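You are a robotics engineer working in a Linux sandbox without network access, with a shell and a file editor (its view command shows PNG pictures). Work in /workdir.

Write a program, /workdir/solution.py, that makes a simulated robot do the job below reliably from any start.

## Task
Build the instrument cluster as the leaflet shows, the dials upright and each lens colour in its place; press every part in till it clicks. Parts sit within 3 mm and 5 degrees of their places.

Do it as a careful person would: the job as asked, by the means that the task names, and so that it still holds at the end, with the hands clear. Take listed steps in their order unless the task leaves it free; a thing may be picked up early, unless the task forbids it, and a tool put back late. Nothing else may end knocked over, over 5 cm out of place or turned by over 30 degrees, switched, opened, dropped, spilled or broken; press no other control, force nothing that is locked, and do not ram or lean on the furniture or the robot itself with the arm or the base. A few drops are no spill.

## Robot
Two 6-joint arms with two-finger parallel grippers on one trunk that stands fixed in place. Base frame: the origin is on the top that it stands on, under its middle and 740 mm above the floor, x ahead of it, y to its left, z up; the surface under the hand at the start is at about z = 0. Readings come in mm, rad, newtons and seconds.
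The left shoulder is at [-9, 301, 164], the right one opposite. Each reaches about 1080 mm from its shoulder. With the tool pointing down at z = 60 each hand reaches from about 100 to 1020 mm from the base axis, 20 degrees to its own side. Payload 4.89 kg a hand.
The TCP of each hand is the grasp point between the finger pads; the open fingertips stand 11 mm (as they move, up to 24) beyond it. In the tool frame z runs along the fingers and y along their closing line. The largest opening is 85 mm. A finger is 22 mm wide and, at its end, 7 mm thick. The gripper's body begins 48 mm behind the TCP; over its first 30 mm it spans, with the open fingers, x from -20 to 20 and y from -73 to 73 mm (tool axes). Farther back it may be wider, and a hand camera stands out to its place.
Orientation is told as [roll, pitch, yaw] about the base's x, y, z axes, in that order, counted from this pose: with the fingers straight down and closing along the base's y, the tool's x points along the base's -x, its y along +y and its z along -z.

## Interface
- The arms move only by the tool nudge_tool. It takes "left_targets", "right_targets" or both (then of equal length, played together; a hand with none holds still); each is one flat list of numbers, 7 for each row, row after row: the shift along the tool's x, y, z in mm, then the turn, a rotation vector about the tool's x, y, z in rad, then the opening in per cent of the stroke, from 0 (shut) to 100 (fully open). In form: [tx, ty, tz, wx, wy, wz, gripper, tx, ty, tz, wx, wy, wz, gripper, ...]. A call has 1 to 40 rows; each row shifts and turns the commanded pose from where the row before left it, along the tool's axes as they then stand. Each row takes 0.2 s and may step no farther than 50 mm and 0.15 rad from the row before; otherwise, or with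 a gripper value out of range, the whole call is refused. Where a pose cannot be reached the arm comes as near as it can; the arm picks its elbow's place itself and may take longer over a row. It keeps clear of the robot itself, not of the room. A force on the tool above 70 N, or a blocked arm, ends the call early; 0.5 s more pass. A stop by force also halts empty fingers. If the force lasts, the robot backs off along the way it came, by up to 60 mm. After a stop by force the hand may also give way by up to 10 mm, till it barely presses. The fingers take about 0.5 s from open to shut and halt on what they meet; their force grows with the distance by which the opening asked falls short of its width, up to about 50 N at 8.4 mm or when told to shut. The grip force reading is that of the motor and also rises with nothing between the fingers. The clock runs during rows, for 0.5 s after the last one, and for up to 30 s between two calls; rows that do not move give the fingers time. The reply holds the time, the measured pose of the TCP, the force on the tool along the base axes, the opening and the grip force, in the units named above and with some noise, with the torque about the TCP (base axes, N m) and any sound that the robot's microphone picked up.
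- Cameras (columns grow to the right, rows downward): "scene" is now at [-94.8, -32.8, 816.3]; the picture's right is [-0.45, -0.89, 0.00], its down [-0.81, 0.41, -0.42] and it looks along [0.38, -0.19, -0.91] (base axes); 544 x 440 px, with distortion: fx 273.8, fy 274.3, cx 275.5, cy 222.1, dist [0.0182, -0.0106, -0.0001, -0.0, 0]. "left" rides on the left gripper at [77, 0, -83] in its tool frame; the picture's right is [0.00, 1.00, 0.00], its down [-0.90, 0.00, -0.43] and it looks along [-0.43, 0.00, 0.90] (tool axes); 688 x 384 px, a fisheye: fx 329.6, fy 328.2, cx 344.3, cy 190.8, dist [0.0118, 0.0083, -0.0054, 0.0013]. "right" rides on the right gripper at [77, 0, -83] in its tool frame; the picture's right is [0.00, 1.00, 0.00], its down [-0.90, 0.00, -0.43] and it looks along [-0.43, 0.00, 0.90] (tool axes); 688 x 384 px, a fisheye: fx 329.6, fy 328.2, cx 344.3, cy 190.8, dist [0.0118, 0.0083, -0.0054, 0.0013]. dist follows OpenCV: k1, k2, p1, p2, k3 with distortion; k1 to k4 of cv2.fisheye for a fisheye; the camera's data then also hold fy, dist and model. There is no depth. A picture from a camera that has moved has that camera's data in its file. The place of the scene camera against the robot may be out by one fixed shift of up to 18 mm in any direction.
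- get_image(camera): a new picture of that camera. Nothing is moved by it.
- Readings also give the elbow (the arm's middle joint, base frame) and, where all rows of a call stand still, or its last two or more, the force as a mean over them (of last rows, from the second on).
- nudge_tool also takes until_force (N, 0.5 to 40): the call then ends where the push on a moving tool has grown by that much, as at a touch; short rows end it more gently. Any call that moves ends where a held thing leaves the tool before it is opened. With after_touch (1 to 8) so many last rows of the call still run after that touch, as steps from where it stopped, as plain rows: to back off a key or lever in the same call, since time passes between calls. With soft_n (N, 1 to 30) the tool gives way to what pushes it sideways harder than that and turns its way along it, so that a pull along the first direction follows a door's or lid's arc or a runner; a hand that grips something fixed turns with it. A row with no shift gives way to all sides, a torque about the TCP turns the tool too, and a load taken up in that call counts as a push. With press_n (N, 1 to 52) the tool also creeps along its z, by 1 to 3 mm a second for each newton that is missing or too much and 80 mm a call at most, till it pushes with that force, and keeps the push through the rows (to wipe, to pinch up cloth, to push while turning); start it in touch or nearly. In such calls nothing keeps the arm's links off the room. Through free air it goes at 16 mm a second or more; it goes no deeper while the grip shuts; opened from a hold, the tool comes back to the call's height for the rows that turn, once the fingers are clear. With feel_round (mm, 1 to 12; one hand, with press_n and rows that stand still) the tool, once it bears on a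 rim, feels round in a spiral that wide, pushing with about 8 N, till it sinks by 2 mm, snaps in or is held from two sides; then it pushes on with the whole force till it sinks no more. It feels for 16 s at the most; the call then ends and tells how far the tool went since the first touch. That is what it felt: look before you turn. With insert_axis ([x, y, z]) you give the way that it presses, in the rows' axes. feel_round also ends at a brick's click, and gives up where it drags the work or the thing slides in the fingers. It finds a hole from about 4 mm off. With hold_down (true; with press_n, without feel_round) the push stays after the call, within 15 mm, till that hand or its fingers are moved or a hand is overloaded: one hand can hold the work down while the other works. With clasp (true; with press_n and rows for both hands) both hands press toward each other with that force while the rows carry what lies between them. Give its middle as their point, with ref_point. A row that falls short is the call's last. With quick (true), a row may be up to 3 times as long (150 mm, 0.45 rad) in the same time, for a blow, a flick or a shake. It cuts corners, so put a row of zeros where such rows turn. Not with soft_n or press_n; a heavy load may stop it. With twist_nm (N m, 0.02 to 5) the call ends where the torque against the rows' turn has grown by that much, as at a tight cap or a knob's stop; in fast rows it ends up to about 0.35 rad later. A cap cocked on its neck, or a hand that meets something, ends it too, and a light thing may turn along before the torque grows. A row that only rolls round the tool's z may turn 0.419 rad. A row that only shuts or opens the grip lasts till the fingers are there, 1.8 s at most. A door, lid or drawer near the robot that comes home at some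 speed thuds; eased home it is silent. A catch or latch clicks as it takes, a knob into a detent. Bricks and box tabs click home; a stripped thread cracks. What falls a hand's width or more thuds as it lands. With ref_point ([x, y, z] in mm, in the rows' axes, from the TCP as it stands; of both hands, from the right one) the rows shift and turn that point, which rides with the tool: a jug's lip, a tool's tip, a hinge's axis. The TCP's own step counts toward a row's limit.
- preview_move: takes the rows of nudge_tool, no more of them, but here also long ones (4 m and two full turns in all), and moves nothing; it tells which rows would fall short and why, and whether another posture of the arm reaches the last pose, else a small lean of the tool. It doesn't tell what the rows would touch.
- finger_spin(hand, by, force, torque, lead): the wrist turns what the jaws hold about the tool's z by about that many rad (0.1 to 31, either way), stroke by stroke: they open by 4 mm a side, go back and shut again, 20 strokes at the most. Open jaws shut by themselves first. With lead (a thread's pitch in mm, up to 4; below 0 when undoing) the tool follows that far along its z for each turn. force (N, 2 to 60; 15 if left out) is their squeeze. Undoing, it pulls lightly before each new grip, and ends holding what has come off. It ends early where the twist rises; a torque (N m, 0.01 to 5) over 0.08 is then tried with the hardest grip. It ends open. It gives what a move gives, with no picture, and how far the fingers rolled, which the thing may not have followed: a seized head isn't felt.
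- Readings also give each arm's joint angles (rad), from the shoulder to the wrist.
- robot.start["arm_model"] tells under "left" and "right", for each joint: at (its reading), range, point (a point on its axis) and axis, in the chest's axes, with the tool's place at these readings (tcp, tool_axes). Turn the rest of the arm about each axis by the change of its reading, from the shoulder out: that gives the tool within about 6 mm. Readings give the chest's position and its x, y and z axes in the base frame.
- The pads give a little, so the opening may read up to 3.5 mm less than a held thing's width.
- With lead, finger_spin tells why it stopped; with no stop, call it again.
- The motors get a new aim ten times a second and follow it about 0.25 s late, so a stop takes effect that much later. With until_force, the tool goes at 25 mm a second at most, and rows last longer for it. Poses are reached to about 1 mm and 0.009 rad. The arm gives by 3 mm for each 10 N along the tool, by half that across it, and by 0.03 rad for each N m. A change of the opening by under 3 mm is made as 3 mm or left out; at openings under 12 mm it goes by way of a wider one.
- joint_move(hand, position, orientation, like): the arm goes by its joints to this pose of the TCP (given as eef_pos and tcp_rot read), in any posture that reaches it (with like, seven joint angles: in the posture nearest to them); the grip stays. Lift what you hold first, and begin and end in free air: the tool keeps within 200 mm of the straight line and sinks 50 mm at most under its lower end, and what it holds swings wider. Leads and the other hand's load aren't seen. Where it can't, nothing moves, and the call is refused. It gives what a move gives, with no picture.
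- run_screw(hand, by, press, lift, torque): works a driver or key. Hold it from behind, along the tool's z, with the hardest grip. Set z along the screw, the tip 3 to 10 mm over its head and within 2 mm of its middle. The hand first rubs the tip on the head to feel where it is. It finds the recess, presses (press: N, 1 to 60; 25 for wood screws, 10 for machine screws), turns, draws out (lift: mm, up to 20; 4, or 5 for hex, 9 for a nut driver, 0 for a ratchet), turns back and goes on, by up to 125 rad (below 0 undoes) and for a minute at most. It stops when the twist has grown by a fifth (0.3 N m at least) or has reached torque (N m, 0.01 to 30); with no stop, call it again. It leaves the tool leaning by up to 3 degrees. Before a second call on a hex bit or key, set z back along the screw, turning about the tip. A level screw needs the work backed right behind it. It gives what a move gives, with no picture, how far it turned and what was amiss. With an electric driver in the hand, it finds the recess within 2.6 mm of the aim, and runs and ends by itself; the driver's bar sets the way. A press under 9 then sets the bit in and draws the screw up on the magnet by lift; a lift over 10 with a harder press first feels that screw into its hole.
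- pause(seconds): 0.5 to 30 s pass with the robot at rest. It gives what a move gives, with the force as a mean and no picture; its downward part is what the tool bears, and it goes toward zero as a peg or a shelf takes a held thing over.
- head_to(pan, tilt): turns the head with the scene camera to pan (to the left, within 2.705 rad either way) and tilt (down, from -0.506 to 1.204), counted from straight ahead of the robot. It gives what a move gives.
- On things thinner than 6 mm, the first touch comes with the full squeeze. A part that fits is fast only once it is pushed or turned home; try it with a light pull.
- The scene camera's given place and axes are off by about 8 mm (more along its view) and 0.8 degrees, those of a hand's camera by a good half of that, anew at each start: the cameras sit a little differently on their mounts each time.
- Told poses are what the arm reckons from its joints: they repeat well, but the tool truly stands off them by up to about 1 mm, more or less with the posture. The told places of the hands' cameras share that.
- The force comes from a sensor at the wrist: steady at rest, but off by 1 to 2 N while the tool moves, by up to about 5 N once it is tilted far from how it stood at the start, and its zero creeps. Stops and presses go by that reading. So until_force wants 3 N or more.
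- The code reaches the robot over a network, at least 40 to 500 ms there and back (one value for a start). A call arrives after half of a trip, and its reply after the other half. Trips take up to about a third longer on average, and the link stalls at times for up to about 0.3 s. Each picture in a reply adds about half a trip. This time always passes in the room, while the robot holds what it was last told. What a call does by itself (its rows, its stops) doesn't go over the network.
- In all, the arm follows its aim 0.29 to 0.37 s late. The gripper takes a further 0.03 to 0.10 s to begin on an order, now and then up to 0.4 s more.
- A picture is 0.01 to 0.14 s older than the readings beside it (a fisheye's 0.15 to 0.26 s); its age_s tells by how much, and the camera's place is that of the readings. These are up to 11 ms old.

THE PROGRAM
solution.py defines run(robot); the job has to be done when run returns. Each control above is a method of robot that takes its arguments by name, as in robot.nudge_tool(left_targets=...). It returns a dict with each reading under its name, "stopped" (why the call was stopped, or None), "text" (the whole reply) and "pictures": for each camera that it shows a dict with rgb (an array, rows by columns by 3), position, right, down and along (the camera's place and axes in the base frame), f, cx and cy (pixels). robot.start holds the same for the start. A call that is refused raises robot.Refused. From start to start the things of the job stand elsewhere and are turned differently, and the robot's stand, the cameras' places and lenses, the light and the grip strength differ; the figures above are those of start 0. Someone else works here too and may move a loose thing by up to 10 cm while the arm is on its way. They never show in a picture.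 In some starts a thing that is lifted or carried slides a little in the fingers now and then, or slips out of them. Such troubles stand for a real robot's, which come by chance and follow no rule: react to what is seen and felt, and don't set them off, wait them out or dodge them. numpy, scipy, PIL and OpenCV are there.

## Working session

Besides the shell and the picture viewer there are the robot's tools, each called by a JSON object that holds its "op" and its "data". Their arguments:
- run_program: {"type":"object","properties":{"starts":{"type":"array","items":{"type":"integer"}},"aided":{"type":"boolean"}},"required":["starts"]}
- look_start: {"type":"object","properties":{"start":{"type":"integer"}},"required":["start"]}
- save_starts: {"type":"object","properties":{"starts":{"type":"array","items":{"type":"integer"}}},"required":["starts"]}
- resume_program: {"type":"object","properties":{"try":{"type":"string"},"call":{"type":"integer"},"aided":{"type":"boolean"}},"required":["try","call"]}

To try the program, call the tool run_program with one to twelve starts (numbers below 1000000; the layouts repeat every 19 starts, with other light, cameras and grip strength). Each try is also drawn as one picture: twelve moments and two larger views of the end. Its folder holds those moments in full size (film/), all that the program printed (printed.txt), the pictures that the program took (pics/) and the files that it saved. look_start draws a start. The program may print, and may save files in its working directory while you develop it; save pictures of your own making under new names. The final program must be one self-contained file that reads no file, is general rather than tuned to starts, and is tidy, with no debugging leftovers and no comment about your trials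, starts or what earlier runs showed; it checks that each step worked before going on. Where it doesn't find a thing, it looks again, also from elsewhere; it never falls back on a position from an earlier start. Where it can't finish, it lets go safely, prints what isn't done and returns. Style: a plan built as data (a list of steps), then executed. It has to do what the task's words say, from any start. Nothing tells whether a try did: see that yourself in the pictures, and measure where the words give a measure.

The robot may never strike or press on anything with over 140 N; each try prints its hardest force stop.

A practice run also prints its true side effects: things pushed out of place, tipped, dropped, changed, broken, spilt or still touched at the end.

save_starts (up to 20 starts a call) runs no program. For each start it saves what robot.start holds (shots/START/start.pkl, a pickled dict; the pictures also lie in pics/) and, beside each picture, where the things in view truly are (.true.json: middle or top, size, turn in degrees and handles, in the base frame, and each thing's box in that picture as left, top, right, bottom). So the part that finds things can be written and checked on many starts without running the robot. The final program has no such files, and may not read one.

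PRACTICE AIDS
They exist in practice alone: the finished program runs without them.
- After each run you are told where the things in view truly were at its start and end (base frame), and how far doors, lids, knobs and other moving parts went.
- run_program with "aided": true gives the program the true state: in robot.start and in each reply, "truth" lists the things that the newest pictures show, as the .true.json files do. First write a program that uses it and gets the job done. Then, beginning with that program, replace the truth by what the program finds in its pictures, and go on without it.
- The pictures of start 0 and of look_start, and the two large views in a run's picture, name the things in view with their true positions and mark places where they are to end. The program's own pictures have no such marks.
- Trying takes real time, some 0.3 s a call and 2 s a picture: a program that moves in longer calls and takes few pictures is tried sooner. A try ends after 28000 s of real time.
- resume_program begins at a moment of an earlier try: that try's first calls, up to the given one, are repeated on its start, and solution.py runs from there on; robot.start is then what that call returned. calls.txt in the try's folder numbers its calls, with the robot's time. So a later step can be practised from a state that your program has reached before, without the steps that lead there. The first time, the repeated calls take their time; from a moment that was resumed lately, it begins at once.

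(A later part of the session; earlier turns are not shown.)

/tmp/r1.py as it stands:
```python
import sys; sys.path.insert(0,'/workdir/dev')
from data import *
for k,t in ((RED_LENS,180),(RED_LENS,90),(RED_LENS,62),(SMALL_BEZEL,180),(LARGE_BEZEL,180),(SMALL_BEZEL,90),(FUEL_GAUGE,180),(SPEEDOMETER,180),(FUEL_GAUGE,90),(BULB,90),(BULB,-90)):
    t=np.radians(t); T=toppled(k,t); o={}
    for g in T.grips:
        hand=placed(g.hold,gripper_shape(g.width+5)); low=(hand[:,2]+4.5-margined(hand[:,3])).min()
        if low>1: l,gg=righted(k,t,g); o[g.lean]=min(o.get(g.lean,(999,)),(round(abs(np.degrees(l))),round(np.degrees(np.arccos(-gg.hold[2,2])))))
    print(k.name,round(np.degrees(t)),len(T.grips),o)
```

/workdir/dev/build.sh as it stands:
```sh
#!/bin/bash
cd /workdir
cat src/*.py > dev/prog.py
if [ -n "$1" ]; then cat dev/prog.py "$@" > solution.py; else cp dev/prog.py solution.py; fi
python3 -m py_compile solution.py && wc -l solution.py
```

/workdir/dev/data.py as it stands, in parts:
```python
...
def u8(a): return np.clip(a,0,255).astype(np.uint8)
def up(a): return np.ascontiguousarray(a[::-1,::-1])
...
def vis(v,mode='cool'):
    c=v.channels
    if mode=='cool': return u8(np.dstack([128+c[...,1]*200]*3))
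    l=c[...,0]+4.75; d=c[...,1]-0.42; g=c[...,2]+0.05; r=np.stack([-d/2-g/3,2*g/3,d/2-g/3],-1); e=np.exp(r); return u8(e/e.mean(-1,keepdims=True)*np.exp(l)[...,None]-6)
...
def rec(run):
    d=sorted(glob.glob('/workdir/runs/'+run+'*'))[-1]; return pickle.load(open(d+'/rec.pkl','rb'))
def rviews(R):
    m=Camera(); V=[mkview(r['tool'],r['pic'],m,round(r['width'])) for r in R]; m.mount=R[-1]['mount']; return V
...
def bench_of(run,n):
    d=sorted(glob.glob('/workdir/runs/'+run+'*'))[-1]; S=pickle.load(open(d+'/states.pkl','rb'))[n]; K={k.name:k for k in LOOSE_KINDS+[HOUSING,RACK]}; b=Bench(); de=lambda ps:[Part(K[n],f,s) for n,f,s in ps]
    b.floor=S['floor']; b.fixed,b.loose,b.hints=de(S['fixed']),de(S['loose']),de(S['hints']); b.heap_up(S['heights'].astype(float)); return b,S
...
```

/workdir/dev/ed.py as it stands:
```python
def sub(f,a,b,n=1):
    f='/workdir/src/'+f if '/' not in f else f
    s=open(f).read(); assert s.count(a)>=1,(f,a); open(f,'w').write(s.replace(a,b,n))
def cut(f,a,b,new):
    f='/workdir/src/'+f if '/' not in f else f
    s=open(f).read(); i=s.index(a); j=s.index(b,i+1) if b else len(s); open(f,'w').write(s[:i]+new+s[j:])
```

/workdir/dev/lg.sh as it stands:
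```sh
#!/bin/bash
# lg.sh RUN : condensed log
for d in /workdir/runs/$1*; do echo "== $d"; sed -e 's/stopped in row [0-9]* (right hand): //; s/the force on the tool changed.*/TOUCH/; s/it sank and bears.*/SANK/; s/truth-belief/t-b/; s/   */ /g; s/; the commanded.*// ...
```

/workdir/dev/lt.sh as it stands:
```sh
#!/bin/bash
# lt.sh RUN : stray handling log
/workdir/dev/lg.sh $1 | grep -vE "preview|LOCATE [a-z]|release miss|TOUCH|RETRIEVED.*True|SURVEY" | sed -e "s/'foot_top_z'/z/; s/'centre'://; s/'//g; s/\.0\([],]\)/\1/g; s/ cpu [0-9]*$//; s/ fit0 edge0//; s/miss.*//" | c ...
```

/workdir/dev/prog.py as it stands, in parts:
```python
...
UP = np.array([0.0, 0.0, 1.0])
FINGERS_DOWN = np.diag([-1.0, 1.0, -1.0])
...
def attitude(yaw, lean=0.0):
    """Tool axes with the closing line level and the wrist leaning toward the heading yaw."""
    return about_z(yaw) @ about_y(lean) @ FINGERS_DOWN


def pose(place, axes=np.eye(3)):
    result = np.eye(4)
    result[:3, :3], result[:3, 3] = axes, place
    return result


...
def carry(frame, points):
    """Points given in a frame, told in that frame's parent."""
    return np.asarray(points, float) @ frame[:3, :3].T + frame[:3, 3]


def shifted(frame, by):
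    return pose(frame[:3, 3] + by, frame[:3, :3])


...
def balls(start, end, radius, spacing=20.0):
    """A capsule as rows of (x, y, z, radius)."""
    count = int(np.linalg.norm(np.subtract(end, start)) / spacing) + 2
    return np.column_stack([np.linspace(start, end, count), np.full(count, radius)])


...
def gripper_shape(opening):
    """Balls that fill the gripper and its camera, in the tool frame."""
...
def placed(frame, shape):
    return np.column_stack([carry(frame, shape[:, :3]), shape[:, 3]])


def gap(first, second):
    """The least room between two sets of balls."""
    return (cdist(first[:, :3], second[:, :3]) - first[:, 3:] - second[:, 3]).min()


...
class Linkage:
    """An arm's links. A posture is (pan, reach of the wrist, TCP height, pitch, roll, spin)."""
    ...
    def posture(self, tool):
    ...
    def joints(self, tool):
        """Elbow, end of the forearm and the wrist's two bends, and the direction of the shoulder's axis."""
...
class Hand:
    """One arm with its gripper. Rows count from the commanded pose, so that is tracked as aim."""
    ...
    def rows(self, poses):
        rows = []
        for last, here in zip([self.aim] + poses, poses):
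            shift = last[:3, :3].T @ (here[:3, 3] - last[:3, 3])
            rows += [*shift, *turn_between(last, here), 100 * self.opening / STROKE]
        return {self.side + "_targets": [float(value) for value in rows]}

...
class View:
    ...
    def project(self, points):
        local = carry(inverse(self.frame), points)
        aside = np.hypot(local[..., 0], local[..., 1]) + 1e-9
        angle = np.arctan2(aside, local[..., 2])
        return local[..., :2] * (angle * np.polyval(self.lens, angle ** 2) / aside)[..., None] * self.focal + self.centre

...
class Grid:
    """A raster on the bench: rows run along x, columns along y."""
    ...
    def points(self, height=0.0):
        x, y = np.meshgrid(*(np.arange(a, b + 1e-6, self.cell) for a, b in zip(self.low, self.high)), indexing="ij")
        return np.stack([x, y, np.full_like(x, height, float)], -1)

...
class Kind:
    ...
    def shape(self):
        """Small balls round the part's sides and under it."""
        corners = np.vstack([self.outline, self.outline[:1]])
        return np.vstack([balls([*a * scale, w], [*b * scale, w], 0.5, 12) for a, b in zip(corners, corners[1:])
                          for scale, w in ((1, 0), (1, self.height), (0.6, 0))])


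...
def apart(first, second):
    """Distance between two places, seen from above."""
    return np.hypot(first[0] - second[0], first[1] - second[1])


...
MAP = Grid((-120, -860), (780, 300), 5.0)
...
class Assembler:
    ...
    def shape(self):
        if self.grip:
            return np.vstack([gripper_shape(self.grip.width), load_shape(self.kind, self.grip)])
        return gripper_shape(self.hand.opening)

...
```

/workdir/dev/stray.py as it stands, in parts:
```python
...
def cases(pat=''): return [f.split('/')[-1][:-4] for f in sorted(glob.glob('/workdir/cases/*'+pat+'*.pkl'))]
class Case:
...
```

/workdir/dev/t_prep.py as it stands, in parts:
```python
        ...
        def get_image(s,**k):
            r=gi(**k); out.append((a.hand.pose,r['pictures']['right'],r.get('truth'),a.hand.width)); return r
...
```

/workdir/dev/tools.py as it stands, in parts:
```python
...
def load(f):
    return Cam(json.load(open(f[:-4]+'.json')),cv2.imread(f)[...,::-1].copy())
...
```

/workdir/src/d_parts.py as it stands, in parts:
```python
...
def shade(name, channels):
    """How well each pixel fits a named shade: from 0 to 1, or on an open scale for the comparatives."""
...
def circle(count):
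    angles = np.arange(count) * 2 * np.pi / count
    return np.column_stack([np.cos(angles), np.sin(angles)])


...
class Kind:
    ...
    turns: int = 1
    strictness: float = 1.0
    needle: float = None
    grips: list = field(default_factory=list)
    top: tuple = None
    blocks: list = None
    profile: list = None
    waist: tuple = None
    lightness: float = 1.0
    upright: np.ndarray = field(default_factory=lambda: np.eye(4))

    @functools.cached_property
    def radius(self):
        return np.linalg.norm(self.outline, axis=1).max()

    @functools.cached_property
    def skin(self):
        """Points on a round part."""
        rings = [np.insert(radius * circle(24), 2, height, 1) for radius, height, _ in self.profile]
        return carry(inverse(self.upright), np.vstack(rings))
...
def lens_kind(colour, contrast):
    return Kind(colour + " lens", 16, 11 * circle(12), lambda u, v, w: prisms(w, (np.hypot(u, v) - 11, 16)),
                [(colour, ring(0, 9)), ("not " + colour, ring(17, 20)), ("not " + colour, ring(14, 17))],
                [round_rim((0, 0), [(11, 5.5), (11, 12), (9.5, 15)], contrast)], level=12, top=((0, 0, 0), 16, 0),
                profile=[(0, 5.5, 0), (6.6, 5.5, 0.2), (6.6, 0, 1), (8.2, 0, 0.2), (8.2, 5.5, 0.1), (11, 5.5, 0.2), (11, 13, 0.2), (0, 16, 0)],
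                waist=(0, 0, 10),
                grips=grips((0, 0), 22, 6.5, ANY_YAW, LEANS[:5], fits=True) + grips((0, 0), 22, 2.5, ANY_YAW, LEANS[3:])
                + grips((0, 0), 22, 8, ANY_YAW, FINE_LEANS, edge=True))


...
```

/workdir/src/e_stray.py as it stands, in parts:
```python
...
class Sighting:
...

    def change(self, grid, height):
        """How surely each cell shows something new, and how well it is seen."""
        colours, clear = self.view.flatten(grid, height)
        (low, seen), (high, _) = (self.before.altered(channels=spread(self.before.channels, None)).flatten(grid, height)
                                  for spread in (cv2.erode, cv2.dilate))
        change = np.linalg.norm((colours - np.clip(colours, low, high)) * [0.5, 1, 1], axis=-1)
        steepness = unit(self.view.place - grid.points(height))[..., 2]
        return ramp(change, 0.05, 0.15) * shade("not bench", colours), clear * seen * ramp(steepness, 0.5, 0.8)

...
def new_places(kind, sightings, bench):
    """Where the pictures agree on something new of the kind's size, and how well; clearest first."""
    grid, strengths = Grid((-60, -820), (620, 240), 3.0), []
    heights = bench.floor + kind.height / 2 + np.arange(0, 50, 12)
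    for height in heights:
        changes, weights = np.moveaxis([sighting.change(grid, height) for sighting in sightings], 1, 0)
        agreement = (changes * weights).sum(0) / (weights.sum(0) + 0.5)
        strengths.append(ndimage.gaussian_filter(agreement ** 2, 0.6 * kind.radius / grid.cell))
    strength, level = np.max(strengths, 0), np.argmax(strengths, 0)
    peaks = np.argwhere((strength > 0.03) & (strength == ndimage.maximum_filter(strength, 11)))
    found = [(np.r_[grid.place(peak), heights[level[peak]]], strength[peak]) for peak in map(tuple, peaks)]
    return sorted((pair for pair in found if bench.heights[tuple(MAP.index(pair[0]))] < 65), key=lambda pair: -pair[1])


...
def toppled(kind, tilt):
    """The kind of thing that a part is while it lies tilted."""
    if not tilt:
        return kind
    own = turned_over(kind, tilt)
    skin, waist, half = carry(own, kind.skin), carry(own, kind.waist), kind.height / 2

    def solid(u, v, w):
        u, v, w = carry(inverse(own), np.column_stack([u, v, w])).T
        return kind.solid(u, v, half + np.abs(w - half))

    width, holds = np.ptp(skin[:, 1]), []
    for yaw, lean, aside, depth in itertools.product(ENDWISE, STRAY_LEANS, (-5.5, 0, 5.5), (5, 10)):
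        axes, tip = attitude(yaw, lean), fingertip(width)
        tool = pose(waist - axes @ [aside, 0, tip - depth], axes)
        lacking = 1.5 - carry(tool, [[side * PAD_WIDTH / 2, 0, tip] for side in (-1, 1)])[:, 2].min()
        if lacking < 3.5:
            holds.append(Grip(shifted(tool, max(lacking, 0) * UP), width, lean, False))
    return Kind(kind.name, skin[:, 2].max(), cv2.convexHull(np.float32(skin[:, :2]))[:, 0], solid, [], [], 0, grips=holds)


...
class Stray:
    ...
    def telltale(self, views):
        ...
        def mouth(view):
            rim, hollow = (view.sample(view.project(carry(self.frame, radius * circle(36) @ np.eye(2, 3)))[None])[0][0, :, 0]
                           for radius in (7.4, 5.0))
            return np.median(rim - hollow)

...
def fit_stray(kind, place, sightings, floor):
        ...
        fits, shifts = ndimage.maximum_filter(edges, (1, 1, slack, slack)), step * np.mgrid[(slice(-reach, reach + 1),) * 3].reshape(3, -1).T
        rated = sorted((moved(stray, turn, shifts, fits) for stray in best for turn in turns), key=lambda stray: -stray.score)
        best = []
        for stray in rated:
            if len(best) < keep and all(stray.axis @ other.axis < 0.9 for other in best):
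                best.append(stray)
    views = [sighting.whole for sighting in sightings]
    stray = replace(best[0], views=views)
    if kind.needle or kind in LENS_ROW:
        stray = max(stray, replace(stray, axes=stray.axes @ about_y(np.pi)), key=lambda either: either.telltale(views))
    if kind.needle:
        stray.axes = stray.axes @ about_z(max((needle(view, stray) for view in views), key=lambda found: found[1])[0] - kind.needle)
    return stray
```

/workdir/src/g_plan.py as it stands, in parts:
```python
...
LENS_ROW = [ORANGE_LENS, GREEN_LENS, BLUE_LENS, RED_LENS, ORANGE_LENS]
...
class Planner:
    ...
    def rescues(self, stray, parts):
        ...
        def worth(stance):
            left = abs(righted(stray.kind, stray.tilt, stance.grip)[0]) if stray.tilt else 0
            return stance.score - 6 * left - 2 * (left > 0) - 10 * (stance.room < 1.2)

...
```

```bash
cd /workdir/dev; python3 - <<'E'
from ed import *
sub('e_stray.py',"if lacking < 3.5:","if lacking < 4.5:")
sub('g_plan.py',"stance.score - 6 * left - 2 * (left > 0)","stance.score - 20 * left")
sub('e_stray.py',"def change(self, grid, height):\n        \"\"\"How surely each cell shows something new, and how well it is seen.","def change(self, grid, height, colour):\n        \"\"\"How surely each cell shows something new of this colour, and how well it is seen.")
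sub('e_stray.py','shade("not bench", colours)','shade(colour, colours)')
sub('e_stray.py',"sighting.change(grid, height) for","sighting.change(grid, height, kind.colour) for")
sub('e_stray.py',"if kind.needle or kind in LENS_ROW:","if kind.needle or kind.mouth:")
sub('e_stray.py',"""carry(self.frame, radius * circle(36) @ np.eye(2, 3)))[None])[0][0, :, 0]
                           for radius in (7.4, 5.0))""","""carry(self.frame, radius * circle(36) @ np.eye(2, 3)))[None])[0][0, :, 0]
                           for radius in (self.kind.mouth + 0.8, self.kind.mouth - 1.6))""")
sub('d_parts.py',"    lightness: float = 1.0\n","    lightness: float = 1.0\n    colour: str = \"not bench\"\n    mouth: float = None\n")
sub('d_parts.py',"waist=(0, 0, 10),","waist=(0, 0, 9.5), colour=colour, mouth=6.6,")
E
./build.sh; python3 /tmp/r1.py | grep -E "bezel|lens 180"; python3 - <<'E'
import sys; sys.path.insert(0,'/workdir/dev')
from stray import *
for n in cases():
    S=pickle.load(open('/workdir/cases/'+n+'.pkl','rb'))
    if 'lens' in S['kind']:
        c=Case(n); pl=new_places(c.kind,c.sightings,c.bench); print(n,[(round(apart(p,c.at)),round(float(s),2)) for p,s in pl[:3]])
E
./build.sh dev/t_log.py dev/t_topple.py
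```

```text
1795 solution.py
red lens 180 24 {0: (108, 72), 0.3: (114, 49), -0.3: (93, 70), 0.55: (111, 37), -0.55: (111, 37), 0.8: (99, 35), -0.75: (102, 35), 1.08: (87, 31)}
small bezel 180 20 {0: (108, 72), 0.3: (111, 52), -0.3: (93, 70), 0.55: (96, 52), -0.55: (78, 70), 0.8: (84, 50), -0.75: (66, 71), 1.08: (69, 49)}
large bezel 180 20 {0: (108, 72), 0.3: (111, 52), -0.3: (93, 70), 0.55: (96, 52), -0.55: (78, 70), 0.8: (81, 53), -0.75: (66, 71), 1.08: (66, 52)}
small bezel 90 96 {0: (18, 72), 0.3: (21, 52), -0.3: (2, 71), 0.55: (7, 51), -0.55: (0, 58), 0.8: (0, 44), -0.75: (0, 47), 1.08: (0, 28)}
037_20_23 [(1, 0.7)]
037_20_24 [(2, 0.38)]
037_20_25 [(3, 0.57)]
037_20_26 [(3, 0.52)]
037_20_27 [(1, 0.54)]
037_20_28 [(1, 0.64)]
037_20_29 [(0, 0.43)]
037_20_30 [(1, 0.49)]
037_20_31 [(0, 0.46)]
037_21_10 [(1, 0.6), (294, 0.05)]
037_21_11 [(1, 0.51), (170, 0.05)]
037_25_08 [(2, 0.39)]
037_25_09 [(0, 0.63)]
037_25_10 [(3, 0.56)]
037_25_11 [(3, 0.46)]
1927 solution.py
```

{"op": "run_program", "data": {"starts": [89], "aided": true}}

```text
start 89: the program ran to its end; ended at 333 s after 134 calls; force stops 0; side effects: none; picture: runs/040_start89/film.png
truly, at the start (base frame, mm): warning bulb middle [158.0, -248.0, 6.0], turned 8.0 degrees; warning bulb middle [403.0, -330.0, 6.0], turned 174.0 degrees; warning bulb middle [460.0, -362.0, 6.0], turned 39.0 degrees; warning bulb middle [173.0, -388.0, 6.0], turned 174.0 degrees; warning bulb middle [252.0, -516.0, 6.0], turned 109.0 degrees; speedometer middle [338.0, -58.0, 13.0], turned -179.0 degrees; fuel gauge middle [227.0, -69.0, 13.0], turned 25.0 degrees; cluster cover middle [337.0, -470.0, 20.0], turned -87.0 degrees; large bezel middle [433.0, -128.0, 7.0], turned 111.0 degrees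; small bezel middle [470.0, 23.0, 7.0], turned 119.0 degrees; orange lens middle [61.0, -251.0, 8.0], turned 86.0 degrees; green lens middle [103.0, -319.0, 8.0], turned 137.0 degrees; blue lens middle [452.0, -299.0, 8.0], turned 103.0 degrees; red lens middle [434.0, -245.0, 8.0], turned 75.0 degrees; orange lens middle [439.0, -413.0, 8.0], turned -31.0 degrees; friction plate middle [408.0, -635.0, 12.0], turned -90.0 degrees
truly, at the end (base frame, mm): warning bulb middle [158.0, -248.0, 6.0], turned 8.0 degrees; warning bulb middle [403.0, -330.0, 6.0], turned 174.0 degrees; warning bulb middle [460.0, -362.0, 6.0], turned 39.0 degrees; warning bulb middle [173.0, -388.0, 6.0], turned 174.0 degrees; warning bulb middle [252.0, -516.0, 6.0], turned 109.0 degrees; speedometer middle [338.0, -58.0, 13.0], turned -179.0 degrees; fuel gauge middle [227.0, -69.0, 13.0], turned 25.0 degrees; cluster cover middle [337.0, -470.0, 20.0], turned -87.0 degrees; large bezel middle [433.0, -128.0, 7.0], turned 111.0 degrees; small bezel middle [470.0, 23.0, 7.0], turned 119.0 degrees; orange lens middle [61.0, -251.0, 8.0], turned 86.0 degrees; green lens middle [103.0, -319.0, 8.0], turned 137.0 degrees; blue lens middle [452.0, -299.0, 8.0], turned 103.0 degrees; red lens middle [437.0, -245.0, 8.0], turned 70.0 degrees; orange lens middle [439.0, -413.0, 8.0], turned -31.0 degrees; leaflet middle [612.0, -237.0, 133.0], turned -89.0 degrees
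red lens the hand cannot get there
red lens the hand cannot get there
red lens the hand cannot get there
red lens the hand cannot get there
red lens the hand cannot get there
red lens the hand cannot get there
red lens the hand cannot get there
small bezel the hand cannot get there
small bezel the hand cannot get there
small bezel the hand cannot get there
small bezel the hand cannot get there
small bezel the hand cannot get there
small bezel the hand cannot get there
small bezel the hand cannot get there
fuel gauge the hand cannot get there
fuel gauge the hand cannot get there
fuel gauge the hand cannot get there
fuel gauge the hand cannot get there
fuel gauge the hand cannot get there
fuel gauge the hand cannot get there
fuel gauge the hand cannot get there
calls 134 clock 333.2 cpu 122
```

```bash
cd /workdir; dev/lt.sh 040
```

```text
== /workdir/runs/040_start89
 98 142 LOCATED red lens [ 434.1 -244.9 8.6] axis [-0.04 -0.04 1. ] tilt 0 score 4.2 TRUE { [434, -245, 8], yaw: 75, tilt: 0, z: [0, 16]}
 98 142 DROP flip 177
 105 158 gripped 22.0
 105 158 SAY red lens the hand cannot get there
 106 164 SAY red lens the hand cannot get there
 107 170 SAY red lens the hand cannot get there
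 108 175 SAY red lens the hand cannot get there
 109 181 SAY red lens the hand cannot get there
 110 187 SAY red lens the hand cannot get there
 111 193 SAY red lens the hand cannot get there
 112 199 GAVE UP
 112 199 SAY small bezel the hand cannot get there
 113 205 SAY small bezel the hand cannot get there
 114 211 SAY small bezel the hand cannot get there
 115 216 SAY small bezel the hand cannot get there
 116 222 SAY small bezel the hand cannot get there
 117 228 SAY small bezel the hand cannot get there
 118 234 SAY small bezel the hand cannot get there
 119 240 GAVE UP
 119 240 SAY fuel gauge the hand cannot get there
 120 246 SAY fuel gauge the hand cannot get there
 121 251 SAY fuel gauge the hand cannot get there
 122 257 SAY fuel gauge the hand cannot get there
 123 263 SAY fuel gauge the hand cannot get there
 124 269 SAY fuel gauge the hand cannot get there
 125 275 SAY fuel gauge the hand cannot get there
 126 281 GAVE UP
 134 333 SAY calls 134 clock 333.2
```

```bash
cd /workdir/dev; python3 - <<'E'
from ed import *
sub('e_stray.py',"UP), width, lean, False))","UP), width, lean, fits=lean > 0.7))")
E
./build.sh dev/t_log.py dev/t_topple.py
```

```text
1927 solution.py
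```

{"op": "run_program", "data": {"starts": [89], "aided": true}}

```text
start 89: the program crashed; ended at 779 s after 536 calls; force stops 2, the hardest at 424 N; side effects: fr washer tipped; fr washer was pushed out of place; footrest leaflet was pushed out of place; fr nut was pushed out of place; pressed on brown bench with the arm or base; pressed on fr jig with the arm or base; picture: runs/041_start89/film.png
truly, at the start (base frame, mm): warning bulb middle [158.0, -248.0, 6.0], turned 8.0 degrees; warning bulb middle [403.0, -330.0, 6.0], turned 174.0 degrees; warning bulb middle [460.0, -362.0, 6.0], turned 39.0 degrees; warning bulb middle [173.0, -388.0, 6.0], turned 174.0 degrees; warning bulb middle [252.0, -516.0, 6.0], turned 109.0 degrees; speedometer middle [338.0, -58.0, 13.0], turned -179.0 degrees; fuel gauge middle [227.0, -69.0, 13.0], turned 25.0 degrees; cluster cover middle [337.0, -470.0, 20.0], turned -87.0 degrees; large bezel middle [433.0, -128.0, 7.0], turned 111.0 degrees; small bezel middle [470.0, 23.0, 7.0], turned 119.0 degrees; orange lens middle [61.0, -251.0, 8.0], turned 86.0 degrees; green lens middle [103.0, -319.0, 8.0], turned 137.0 degrees; blue lens middle [452.0, -299.0, 8.0], turned 103.0 degrees; red lens middle [434.0, -245.0, 8.0], turned 75.0 degrees; orange lens middle [439.0, -413.0, 8.0], turned -31.0 degrees; friction plate middle [408.0, -635.0, 12.0], turned -90.0 degrees
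truly, at the end (base frame, mm): warning bulb middle [158.0, -248.0, 6.0], turned 8.0 degrees; warning bulb middle [403.0, -330.0, 6.0], turned 174.0 degrees; warning bulb middle [460.0, -362.0, 6.0], turned 39.0 degrees; warning bulb middle [173.0, -388.0, 6.0], turned 174.0 degrees; warning bulb middle [252.0, -516.0, 6.0], turned 109.0 degrees; speedometer middle [338.0, -58.0, 13.0], turned -179.0 degrees; fuel gauge middle [227.0, -69.0, 13.0], turned 25.0 degrees; cluster cover middle [337.0, -470.0, 20.0], turned -87.0 degrees; large bezel middle [433.0, -128.0, 7.0], turned 111.0 degrees; small bezel middle [532.0, 197.0, 7.0], turned -177.0 degrees; orange lens middle [61.0, -251.0, 8.0], turned 86.0 degrees; green lens middle [103.0, -319.0, 8.0], turned 137.0 degrees; blue lens middle [452.0, -299.0, 8.0], turned 103.0 degrees; red lens middle [264.0, 40.0, 8.0], turned 61.0 degrees; orange lens middle [439.0, -413.0, 8.0], turned -31.0 degrees; footrest washer middle [451.0, 233.0, 2.0], turned 46.0 degrees
small bezel stopped in row 1 (right hand): the force on the tool passed its limit at 165 N (the readings are from after the stop); the commanded pose is now the measured one
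calls 536 clock 765.5 cpu 91
Traceback (most recent call last):
  File "solution.py", line 1880, in run
    try: main(A)
         ~~~~^^^
  File "solution.py", line 1902, in main
    plain_run(A.robot)
    ~~~~~~~~~^^^^^^^^^
  File "solution.py", line 1789, in run
    assembler.carry_out(next(step for step in PLAN if step not in assembler.done))
    ~~~~~~~~~~~~~~~~~~~^^^^^^^^^^^^^^^^^^^^^^^^^^^^^^^^^^^^^^^^^^^^^^^^^^^^^^^^^^^
  File "solution.py", line 1918, in carrying
    A.retrieve(kind)
    ~~~~~~~~~~^^^^^^
  File "solution.py", line 1836, in g
    r = f(*a, **k)
  File "solution.py", line 1695, in retrieve
    stray = self.locate(kind)
  File "solution.py", line 1836, in g
    r = f(*a, **k)
  File "solution.py", line 1687, in locate
    stray = self.search(kind)
  File "solution.py", line 1836, in g
    r = f(*a, **k)
  File "solution.py", line 1670, in search
    for place, newness in new_places(kind, sightings, self.bench)[:6]:
                          ~~~~~~~~~~^^^^^^^^^^^^^^^^^^^^^^^^^^^^^
  File "solution.py", line 906, in new_places
    changes, weights = np.moveaxis([sighting.change(grid, height, kind.colour) for sighting in sightings], 1, 0)
                       ~~~~~~~~~~~^^^^^^^^^^^^^^^^^^^^^^^^^^^^^^^^^^^^^^^^^^^^^^^^^^^^^^^^^^^^^^^^^^^^^^^^^^^^^^
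numpy.exceptions.AxisError: source: axis 1 is out of bounds for array of dimension 1
```

```bash
cd /workdir; dev/lt.sh 041
```

```text
== /workdir/runs/041_start89
 98 142 LOCATED red lens [ 434. -244.9 8.2] axis [-0.04 0. 1. ] tilt 0 score 4.5 TRUE { [434, -245, 8], yaw: 75, tilt: 0, z: [0, 16]}
 98 142 DROP flip 178
 104 156 gripped 21.5
 111 170 lowered at [420 -40 1] az-240 lean0.00 w22 room4.7 free40 
 133 206 LOCATED red lens [420.5 -39.1 11.1] axis [-0.5 0.87 0. ] tilt 90 score 3.0 TRUE { [420, -39, 11], yaw: -150, tilt: 90, z: [0, 22]}
 133 206 DROP flip 90
 140 224 gripped 21.5
 149 238 lowered at [380 20 1] az-240 lean0.00 w22 room5.0 free40 
 171 273 LOCATED red lens [376.8 24.6 7.1] axis [ 0. 0. -1.] tilt 180 score 4.0 TRUE { [377, 25, 8], yaw: -150, tilt: 180, z: [0, 16]}
 178 287 gripped 21.5
 184 299 lowered at [280 20 1] az-239 lean0.00 w22 room4.1 free40 
 210 341 SEARCH red lens
 306 486 LOCATED red lens [270.7 44. 8.2] axis [-0.04 -0.04 1. ] tilt 0 score 5.5 TRUE { [270, 44, 8], yaw: 68, tilt: 0, z: [0, 16]}
 306 486 RETRIEVED red lens False
 322 511 SEARCH small bezel
 410 642 LOCATED small bezel [470.8 23. 7.8] axis [0. 0. 1.] tilt 0 score 2.3 TRUE { [470, 23, 7], yaw: 119, tilt: 0, z: [0, 14]}
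 410 642 DROP flip 180
 417 655 gripped 48.0
 421 667 lowered at [460 20 1] az-269 lean0.00 w48 room5.0 free40 
 443 702 LOCATED small bezel [460.2 38.8 7.6] axis [ 0. 0. -1.] tilt 180 score 3.5 TRUE { [470, 23, 7], yaw: 119, tilt: 0, z: [0, 14]}
 463 734 LOCATED small bezel [460.2 38.8 8.1] axis [ 0. 0. -1.] tilt 180 score 3.1 TRUE { [470, 23, 7], yaw: 119, tilt: 0, z: [0, 14]}
 469 747 gripped 48.0
 474 757 lowered at [420 80 1] az-209 lean0.00 w48 room5.0 free40 
 478 762 {} [413.9 85.3 39.9] F [69. 18. 20.] w 71.2 [] the force on the tool passed its limit at 165 N (the readings are from after the stop)
 478 762 SAY small bezel the force on the tool passed its limit at 165 N (the readings are from after the stop)
 479 763 {} [551.6 103.9 80.9] F [ 214. 26. -144.] w 45.5 [] the force on the tool passed its limit at 424 N (the readings are from after the stop)
 480 766 {} [612. 162.5 155.8] F [ 2. 0. 12.] w 85.2 [] the arm was blocked (forearm on something outside)
 495 766 SEARCH small bezel
 536 766 SAY calls 536 clock 765.5
```

```bash
cd /workdir; sed -n '474,484p' runs/041_start89/calls.txt | cut -c1-250; cd dev; python3 - <<'E'
from data import *
R=rec('041'); V=rviews(R); b,S=bench_of('041',min(pickle.load(open('/workdir/runs/041_start89/states.pkl','rb'))))
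im=u8(np.dstack([b.heights*3]*3)); im=cv2.resize(up(im),None,fx=2.5,fy=2.5,interpolation=cv2.INTER_NEAREST)
g=Grid(MAP.low,MAP.high,2.0); mos=np.zeros(g.points().shape); best=np.full(mos.shape[:2],1e9)
for v in V[:9]:
    px=v.project(g.points(0)).astype('f4'); c=cv2.remap(vis(v,'rgb'),px,None,cv2.INTER_LINEAR); ok=cv2.remap(v.clear,px,None,cv2.INTER_NEAREST)>0
    d=np.where(ok,np.linalg.norm(g.points(0)-v.place,axis=-1),1e9); mos[d<best]=c[d<best]; best=np.minimum(best,d)
mos=cv2.resize(up(u8(mos)),im.shape[1::-1]); cv2.imwrite('/workdir/pics/a.png',np.hstack([mos,im])[...,::-1])
E
```

```text
474 756.8 s nudge_tool
475 758.1 s nudge_tool
476 759.5 s nudge_tool
477 759.7 s preview_move
478 761.6 s nudge_tool
479 763.3 s nudge_tool
480 765.5 s nudge_tool
481 765.7 s preview_move
482 765.9 s preview_move
483 766.1 s preview_move
484 766.3 s preview_moveTraceback (most recent call last):
  File "<stdin>", line 2, in <module>
ValueError: min() iterable argument is empty
```

View /workdir/pics/a.png

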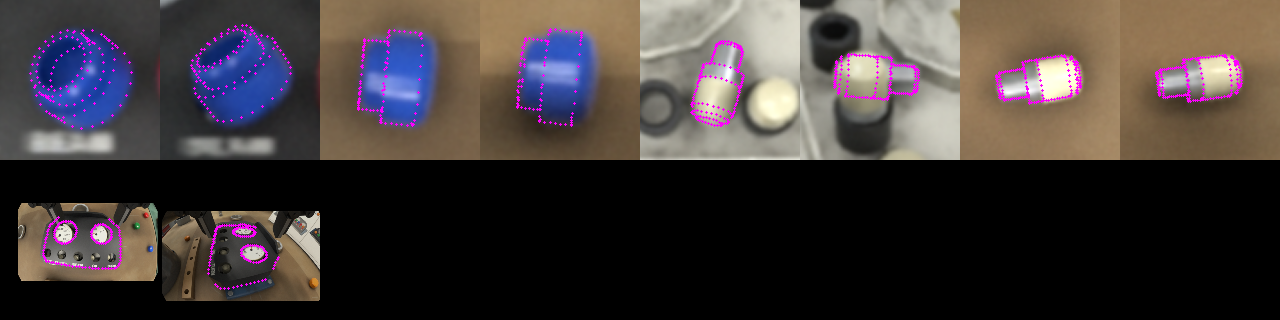

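View /workdir/runs/041_start89/film.png

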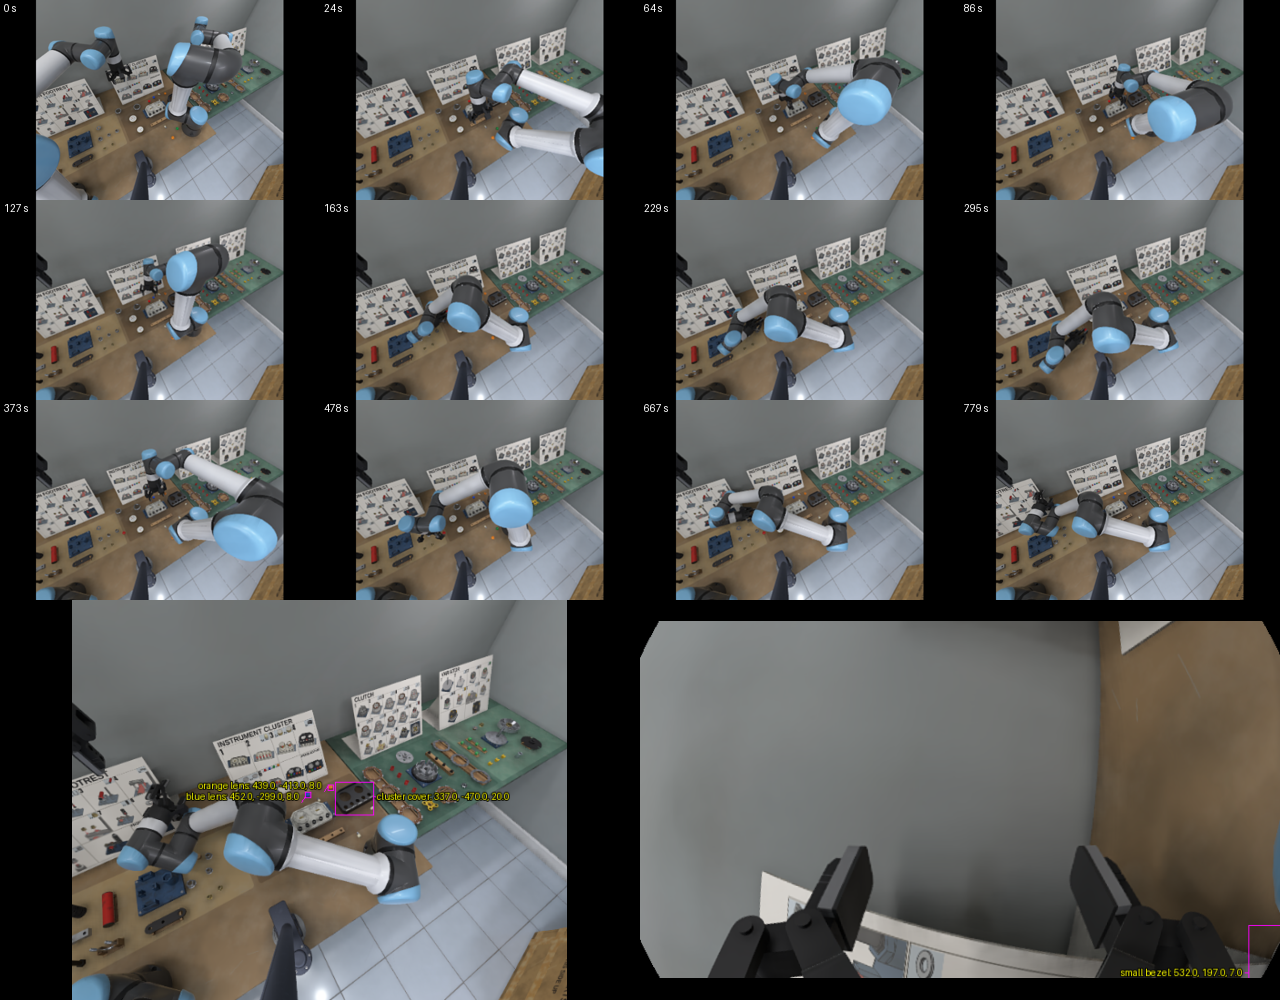

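```bash
cd /workdir; cat > /tmp/probe.py <<'E'

def run(robot):
    s = robot.start
    def show(r): print(np.round(r['right_eef_pos'],1), np.round(r['right_tcp_rot'],2), np.round(r['right_joint angles'],2), np.round(r['right_wrist_force']), r['right_grip_width'], np.round(r['right_elbow']), r['stopped'])
    show(s); h = Hand(robot, 'right')
    import pickle; st = pickle.load(open('/workdir/shots/0/start.pkl','rb')); lk = Linkage(st,'right')
    print(lk.posture(h.pose).round(2), [np.round(j) for j in lk.joints(h.pose)], st['arm_model']['right']['range'])
    show(robot.nudge_tool(**h.rows([h.aim])))
    for cam in ('scene',): robot.get_image(camera=cam)
    print(robot.preview_move(**h.rows([shifted(h.aim, 20*k*UP) for k in range(1,6)]))['text'][:400])
E
dev/build.sh /tmp/probe.py; sed -n '466,480p' runs/041_start89/log.txt; tail -32 runs/041_start89/log.txt | head -14 | cut -c1-220
```

```text
1805 solution.py
 506   766     preview: right hand would fall short: row 1, 2, 3 (row 1: joint 5 at its end (1 is at the shoulder); short by 130.0 mm and 0.0 rad; another
 507   766     preview: right hand would fall short: row 1, 2, 3 (row 1: joint 5 at its end (1 is at the shoulder); short by 92.0 mm and 0.0 rad; another 
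 508   766     preview: right hand would fall short: row 1, 2, 3 (row 1: joint 5 at its end (1 is at the shoulder); short by 130.0 mm and 0.0 rad; another
 509   766     preview: right hand would fall short: row 1, 2, 3 (row 1: joint 5 at its end (1 is at the shoulder); short by 130.0 mm and 0.0 rad; another
 510   766     preview: right hand would fall short: row 1, 2, 3 (row 1: joint 5 at its end (1 is at the shoulder); short by 92.0 mm and 0.0 rad; another 
 511   766     preview: right hand would fall short: row 1, 2, 3 (row 1: joint 5 at its end (1 is at the shoulder); short by 130.0 mm and 0.0 rad; another
 512   766     preview: right hand would fall short: row 1, 2, 3 (row 1: joint 5 at its end (1 is at the shoulder); short by 130.0 mm and 0.0 rad; another
 513   766     preview: right hand would fall short: row 1, 2 (row 1: joint 5 at its end (1 is at the shoulder); short by 92.0 mm and 0.0 rad; another pos
 514   766     preview: right hand would fall short: row 1, 2, 3 (row 1: joint 5 at its end (1 is at the shoulder); short by 130.0 mm and 0.0 rad; another
 515   766     preview: right hand would fall short: row 1, 2, 3 (row 1: joint 5 at its end (1 is at the shoulder); short by 130.0 mm and 0.0 rad; another
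 516   766     preview: right hand would fall short: row 1, 2, 3 (row 1: joint 5 at its end (1 is at the shoulder); short by 92.0 mm and 0.0 rad; another 
 517   766     preview: right hand would fall short: row 1, 2, 3 (row 1: joint 5 at its end (1 is at the shoulder); short by 130.0 mm and 0.0 rad; another
 518   766     preview: right hand would fall short: row 1, 2, 3 (row 1: joint 5 at its end (1 is at the shoulder); short by 130.0 mm and 0.0 rad; another
 519   766     preview: right hand would fall short: row 1, 2 (row 1: joint 5 at its end (1 is at the shoulder); short by 92.0 mm and 0.0 rad; another pos
```

{"op": "resume_program", "data": {"try": "041_start89", "call": 476, "aided": true}}

```text
start 89: the program ran to its end; ended at 761 s after 3 calls; force stops 0; side effects: none; picture: runs/042_start89/film.png
truly, at the start (base frame, mm): warning bulb middle [158.0, -248.0, 6.0], turned 8.0 degrees; warning bulb middle [403.0, -330.0, 6.0], turned 174.0 degrees; warning bulb middle [460.0, -362.0, 6.0], turned 39.0 degrees; warning bulb middle [173.0, -388.0, 6.0], turned 174.0 degrees; warning bulb middle [252.0, -516.0, 6.0], turned 109.0 degrees; speedometer middle [338.0, -58.0, 13.0], turned -179.0 degrees; fuel gauge middle [227.0, -69.0, 13.0], turned 25.0 degrees; cluster cover middle [337.0, -470.0, 20.0], turned -87.0 degrees; large bezel middle [433.0, -128.0, 7.0], turned 111.0 degrees; small bezel middle [470.0, 23.0, 7.0], turned 119.0 degrees; orange lens middle [61.0, -251.0, 8.0], turned 86.0 degrees; green lens middle [103.0, -319.0, 8.0], turned 137.0 degrees; blue lens middle [452.0, -299.0, 8.0], turned 103.0 degrees; red lens middle [434.0, -245.0, 8.0], turned 75.0 degrees; orange lens middle [439.0, -413.0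, 8.0], turned -31.0 degrees; friction plate middle [408.0, -635.0, 12.0], turned -90.0 degrees
truly, at the end (base frame, mm): warning bulb middle [158.0, -248.0, 6.0], turned 8.0 degrees; warning bulb middle [403.0, -330.0, 6.0], turned 174.0 degrees; warning bulb middle [460.0, -362.0, 6.0], turned 39.0 degrees; warning bulb middle [173.0, -388.0, 6.0], turned 174.0 degrees; warning bulb middle [252.0, -516.0, 6.0], turned 109.0 degrees; speedometer middle [338.0, -58.0, 13.0], turned -179.0 degrees; fuel gauge middle [227.0, -69.0, 13.0], turned 25.0 degrees; cluster cover middle [337.0, -470.0, 20.0], turned -87.0 degrees; large bezel middle [433.0, -128.0, 7.0], turned 111.0 degrees; small bezel middle [388.0, 99.0, 7.0], turned 164.0 degrees; orange lens middle [61.0, -251.0, 8.0], turned 86.0 degrees; green lens middle [103.0, -319.0, 8.0], turned 137.0 degrees; blue lens middle [452.0, -299.0, 8.0], turned 103.0 degrees; red lens middle [270.0, 44.0, 8.0], turned 68.0 degrees; orange lens middle [439.0, -413.0, 8.0], turned -31.0 degrees; footrest nut middle [313.0, 85.0, 7.0], turned -90.0 degrees
[403.8  89.2  59.3] [-0.01  1.24  2.62] [ 1.13  0.76  0.    1.74  2.28  2.8  -1.34] [ 2. -0.  4.] 59.5 [ 178. -153.  473.] None
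[ 1.1300e+00  6.2458e+02  5.9300e+01 -2.2000e-01 -1.2300e+00 -1.3400e+00] [array([ 184., -156.,  473.]), array([285.,  57., 160.]), array([163., 114., 160.]), array([205., 202., 139.]), array([-1.,  0.,  0.])] [[-2.96706, 2.96706], [-1.65806, 1.95477], [0.0, 0.0], [0.03491, 2.86234], [-1.15192, 4.76475], [-2.96706, 2.96706], [-3.05433, 3.05433]]
[403.9  89.2  59.3] [-0.01  1.24  2.62] [ 1.13  0.76  0.    1.74  2.28  2.8  -1.34] [ 2. -0.  4.] 59.5 [ 178. -153.  473.] None
every row is in reach
```

```bash
cd /workdir; ls runs/041_start89 runs/041_start89/film | head -40; grep -n " 47[4-9] \| 48[0-2] " runs/041_start89/log.txt | cut -c1-260
```

```text
runs/041_start89:
calls.txt
film
film.png
loc.pkl
log.txt
pics
printed.txt
rec.pkl
settle.pkl
solution.py
states.pkl

runs/041_start89/film:
00_0s.png
01_24s.png
02_64s.png
03_86s.png
04_127s.png
05_163s.png
06_229s.png
07_295s.png
08_373s.png
09_478s.png
10_667s.png
11_779s.png
42: 474   757     {'until_force': 5} [403.7  89.4  34.5] F [ 2. -1.  6.] w 48.0 [] stopped in row 2 (right hand): the force on the tool changed by as much as was asked; the commanded pose now lies on the row's line, as far along as t
43: 474   757   lowered at [420  80   1] az-209 lean0.00 w48 fit0 edge0 room5.0 free40 miss [-0.2  0.2 12.6]
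44: 474   757   release miss [-0.3  0.3 12.5] F [ 2. -1.  6.]
45: 476   760   RETRIEVED small bezel True
46: 476   760   LOCATE small bezel cpu 85
47: 478   762     {} [413.9  85.3  39.9] F [69. 18. 20.] w 71.2 [] stopped in row 1 (right hand): the force on the tool passed its limit at 165 N (the readings are from after the stop); the commanded pose is now the m
48: 478   762   SAY small bezel stopped in row 1 (right hand): the force on the tool passed its limit at 165 N (the readings are from after the stop); the commanded pose is now the measured one
49: 479   763     {} [551.6 103.9  80.9] F [ 214.   26. -144.] w 45.5 [] stopped in row 1 (right hand): the force on the tool passed its limit at 424 N (the readings are from after the stop); the commanded pose is now the m
50: 480   766     {} [612.  162.5 155.8] F [ 2.  0. 12.] w 85.2 [] stopped in row 1 (right hand): the arm was blocked (forearm on something outside); the commanded pose is now the measured one
51: 480   766   LOCATE small bezel cpu 85
52: 481   766     preview: right hand would fall short: row 1, 2, 3 (row 1: joint 5 at its end (1 is at the shoulder); short by 130.0 mm and 0.0 rad; another
53: 482   766     preview: right hand would fall short: row 1, 2, 3 (row 1: joint 5 at its end (1 is at the shoulder); short by 130.0 mm and 0.0 rad; another
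```

{"op": "resume_program", "data": {"try": "041_start89", "call": 478, "aided": true}}

```text
start 89: the program ran to its end; ended at 766 s after 3 calls; force stops 2, the hardest at 424 N; side effects: fr washer tipped; footrest leaflet was pushed out of place; fr nut was pushed out of place; fr washer was pushed out of place; footrest leaflet is still touched; footrest leaflet does not stay where it was left; picture: runs/043_start89/film.png
truly, at the start (base frame, mm): warning bulb middle [158.0, -248.0, 6.0], turned 8.0 degrees; warning bulb middle [403.0, -330.0, 6.0], turned 174.0 degrees; warning bulb middle [460.0, -362.0, 6.0], turned 39.0 degrees; warning bulb middle [173.0, -388.0, 6.0], turned 174.0 degrees; warning bulb middle [252.0, -516.0, 6.0], turned 109.0 degrees; speedometer middle [338.0, -58.0, 13.0], turned -179.0 degrees; fuel gauge middle [227.0, -69.0, 13.0], turned 25.0 degrees; cluster cover middle [337.0, -470.0, 20.0], turned -87.0 degrees; large bezel middle [433.0, -128.0, 7.0], turned 111.0 degrees; small bezel middle [470.0, 23.0, 7.0], turned 119.0 degrees; orange lens middle [61.0, -251.0, 8.0], turned 86.0 degrees; green lens middle [103.0, -319.0, 8.0], turned 137.0 degrees; blue lens middle [452.0, -299.0, 8.0], turned 103.0 degrees; red lens middle [434.0, -245.0, 8.0], turned 75.0 degrees; orange lens middle [439.0, -413.0, 8.0], turned -31.0 degrees; friction plate middle [408.0, -635.0, 12.0], turned -90.0 degrees
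truly, at the end (base frame, mm): warning bulb middle [158.0, -248.0, 6.0], turned 8.0 degrees; fuel gauge middle [227.0, -69.0, 13.0], turned 25.0 degrees; cluster cover middle [337.0, -470.0, 20.0], turned -87.0 degrees; large bezel middle [433.0, -128.0, 7.0], turned 111.0 degrees; small bezel middle [531.0, 196.0, 7.0], turned -176.0 degrees; orange lens middle [61.0, -251.0, 8.0], turned 86.0 degrees; green lens middle [103.0, -319.0, 8.0], turned 137.0 degrees; blue lens middle [452.0, -299.0, 8.0], turned 103.0 degrees; orange lens middle [439.0, -413.0, 8.0], turned -31.0 degrees; footrest washer middle [451.0, 233.0, 2.0], turned 46.0 degrees; leaflet middle [661.0, 395.0, 137.0], turned -90.0 degrees; footrest nut middle [382.0, 160.0, 7.0], turned -149.0 degrees; undersize nut middle [325.0, 173.0, 7.0], turned -79.0 degrees; oversize nut middle [313.0, 235.0, 8.0], turned -55.0 degrees; clamp nut middle [244.0, 155.0, 6.0], turned -92.0 degrees; clamp nut middle [233.0, 195.0, 6.0], turned -90.0 degrees
[414.   85.4  40.1] [-0.91  1.24  1.74] [ 1.13  0.87  0.    1.78  2.58  2.94 -1.24] [69. 18. 20.] 71.2 [ 193. -124.  439.] stopped in row 1 (right hand): the force on the tool passed its limit at 165 N (the readings are from after the stop); the commanded pose is now the measured one
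[ 1.1300e+00  6.1185e+02  4.0100e+01 -7.0000e-02 -1.3700e+00 -1.2300e+00] [array([ 199., -127.,  439.]), array([279.,  43.,  95.]), array([158., 100.,  95.]), array([201., 190.,  88.]), array([-1.,  0.,  0.])] [[-2.96706, 2.96706], [-1.65806, 1.95477], [0.0, 0.0], [0.03491, 2.86234], [-1.15192, 4.76475], [-2.96706, 2.96706], [-3.05433, 3.05433]]
[551.5 103.7  80.8] [-1.35  0.88  1.2 ] [ 0.96  1.02  0.    1.46  2.87  2.99 -1.29] [ 214.   26. -144.] 45.5 [ 262. -118.  386.] stopped in row 1 (right hand): the force on the tool passed its limit at 424 N (the readings are from after the stop); the commanded pose is now the measured one
right hand would fall short: row 1, 2, 3, 4, 5 (row 1: joint 5 at its end (1 is at the shoulder); short by 20.0 mm and 0.0 rad; no clear posture reaches the last pose from here; it does with the tool turned by [0.035, 0.122, -0.227] rad about the base axes)
```

```bash
cd /workdir/dev; python3 - <<'E'
from data import *
def T(p,r): return pose(p,Rotation.from_euler('xyz',r).as_matrix()@FINGERS_DOWN)
def g(t,w):
    elbow, first, middle, wrist, aside = LK.joints(t); h=placed(t,gripper_shape(w))
    return round(gap(balls(first, elbow, 50, 30),h)), round(gap(balls(first - 8 * aside, middle, 50),h))
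t=T([403.8,89.2,59.3],[-0.01,1.24,2.62]); print(g(t,59),g(t,85))
# bulb grips at all headings
for y in range(0,360,30):
    t=pose([400,-200,15],attitude(np.radians(y),1.05)); print(y,LK.posture(t)[3:].round(2),g(t,26),g(t,70),end=' | ')
E
```

```text
(9, 7) (9, 7)
0 [-1.04  0.13  0.08] (119, 58) (119, 58) | 30 [-1.04 -0.16 -0.09] (96, 57) (96, 57) | 60 [-0.98 -0.46 -0.29] (52, 46) (52, 46) | 90 [-0.82 -0.76 -0.58] (7, 7) (7, 7) | 120 [-0.37 -1.01 -1.14] (-8, -10) (-8, -10) | 150 [ 0.49 -0.97 -2.14] (33, 26) (22, 21) | 180 [ 1.   -0.42 -2.89] (48, 51) (48, 51) | 210 [0.95 0.55 2.78] (108, 58) (108, 58) | 240 [0.15 1.04 1.75] (164, 58) (164, 58) | 270 [-0.57  0.94  0.9 ] (162, 58) (162, 58) | 300 [-0.87  0.69  0.5 ] (152, 58) (152, 58) | 330 [-1.    0.42  0.26] (138, 58) (138, 58) | 
```

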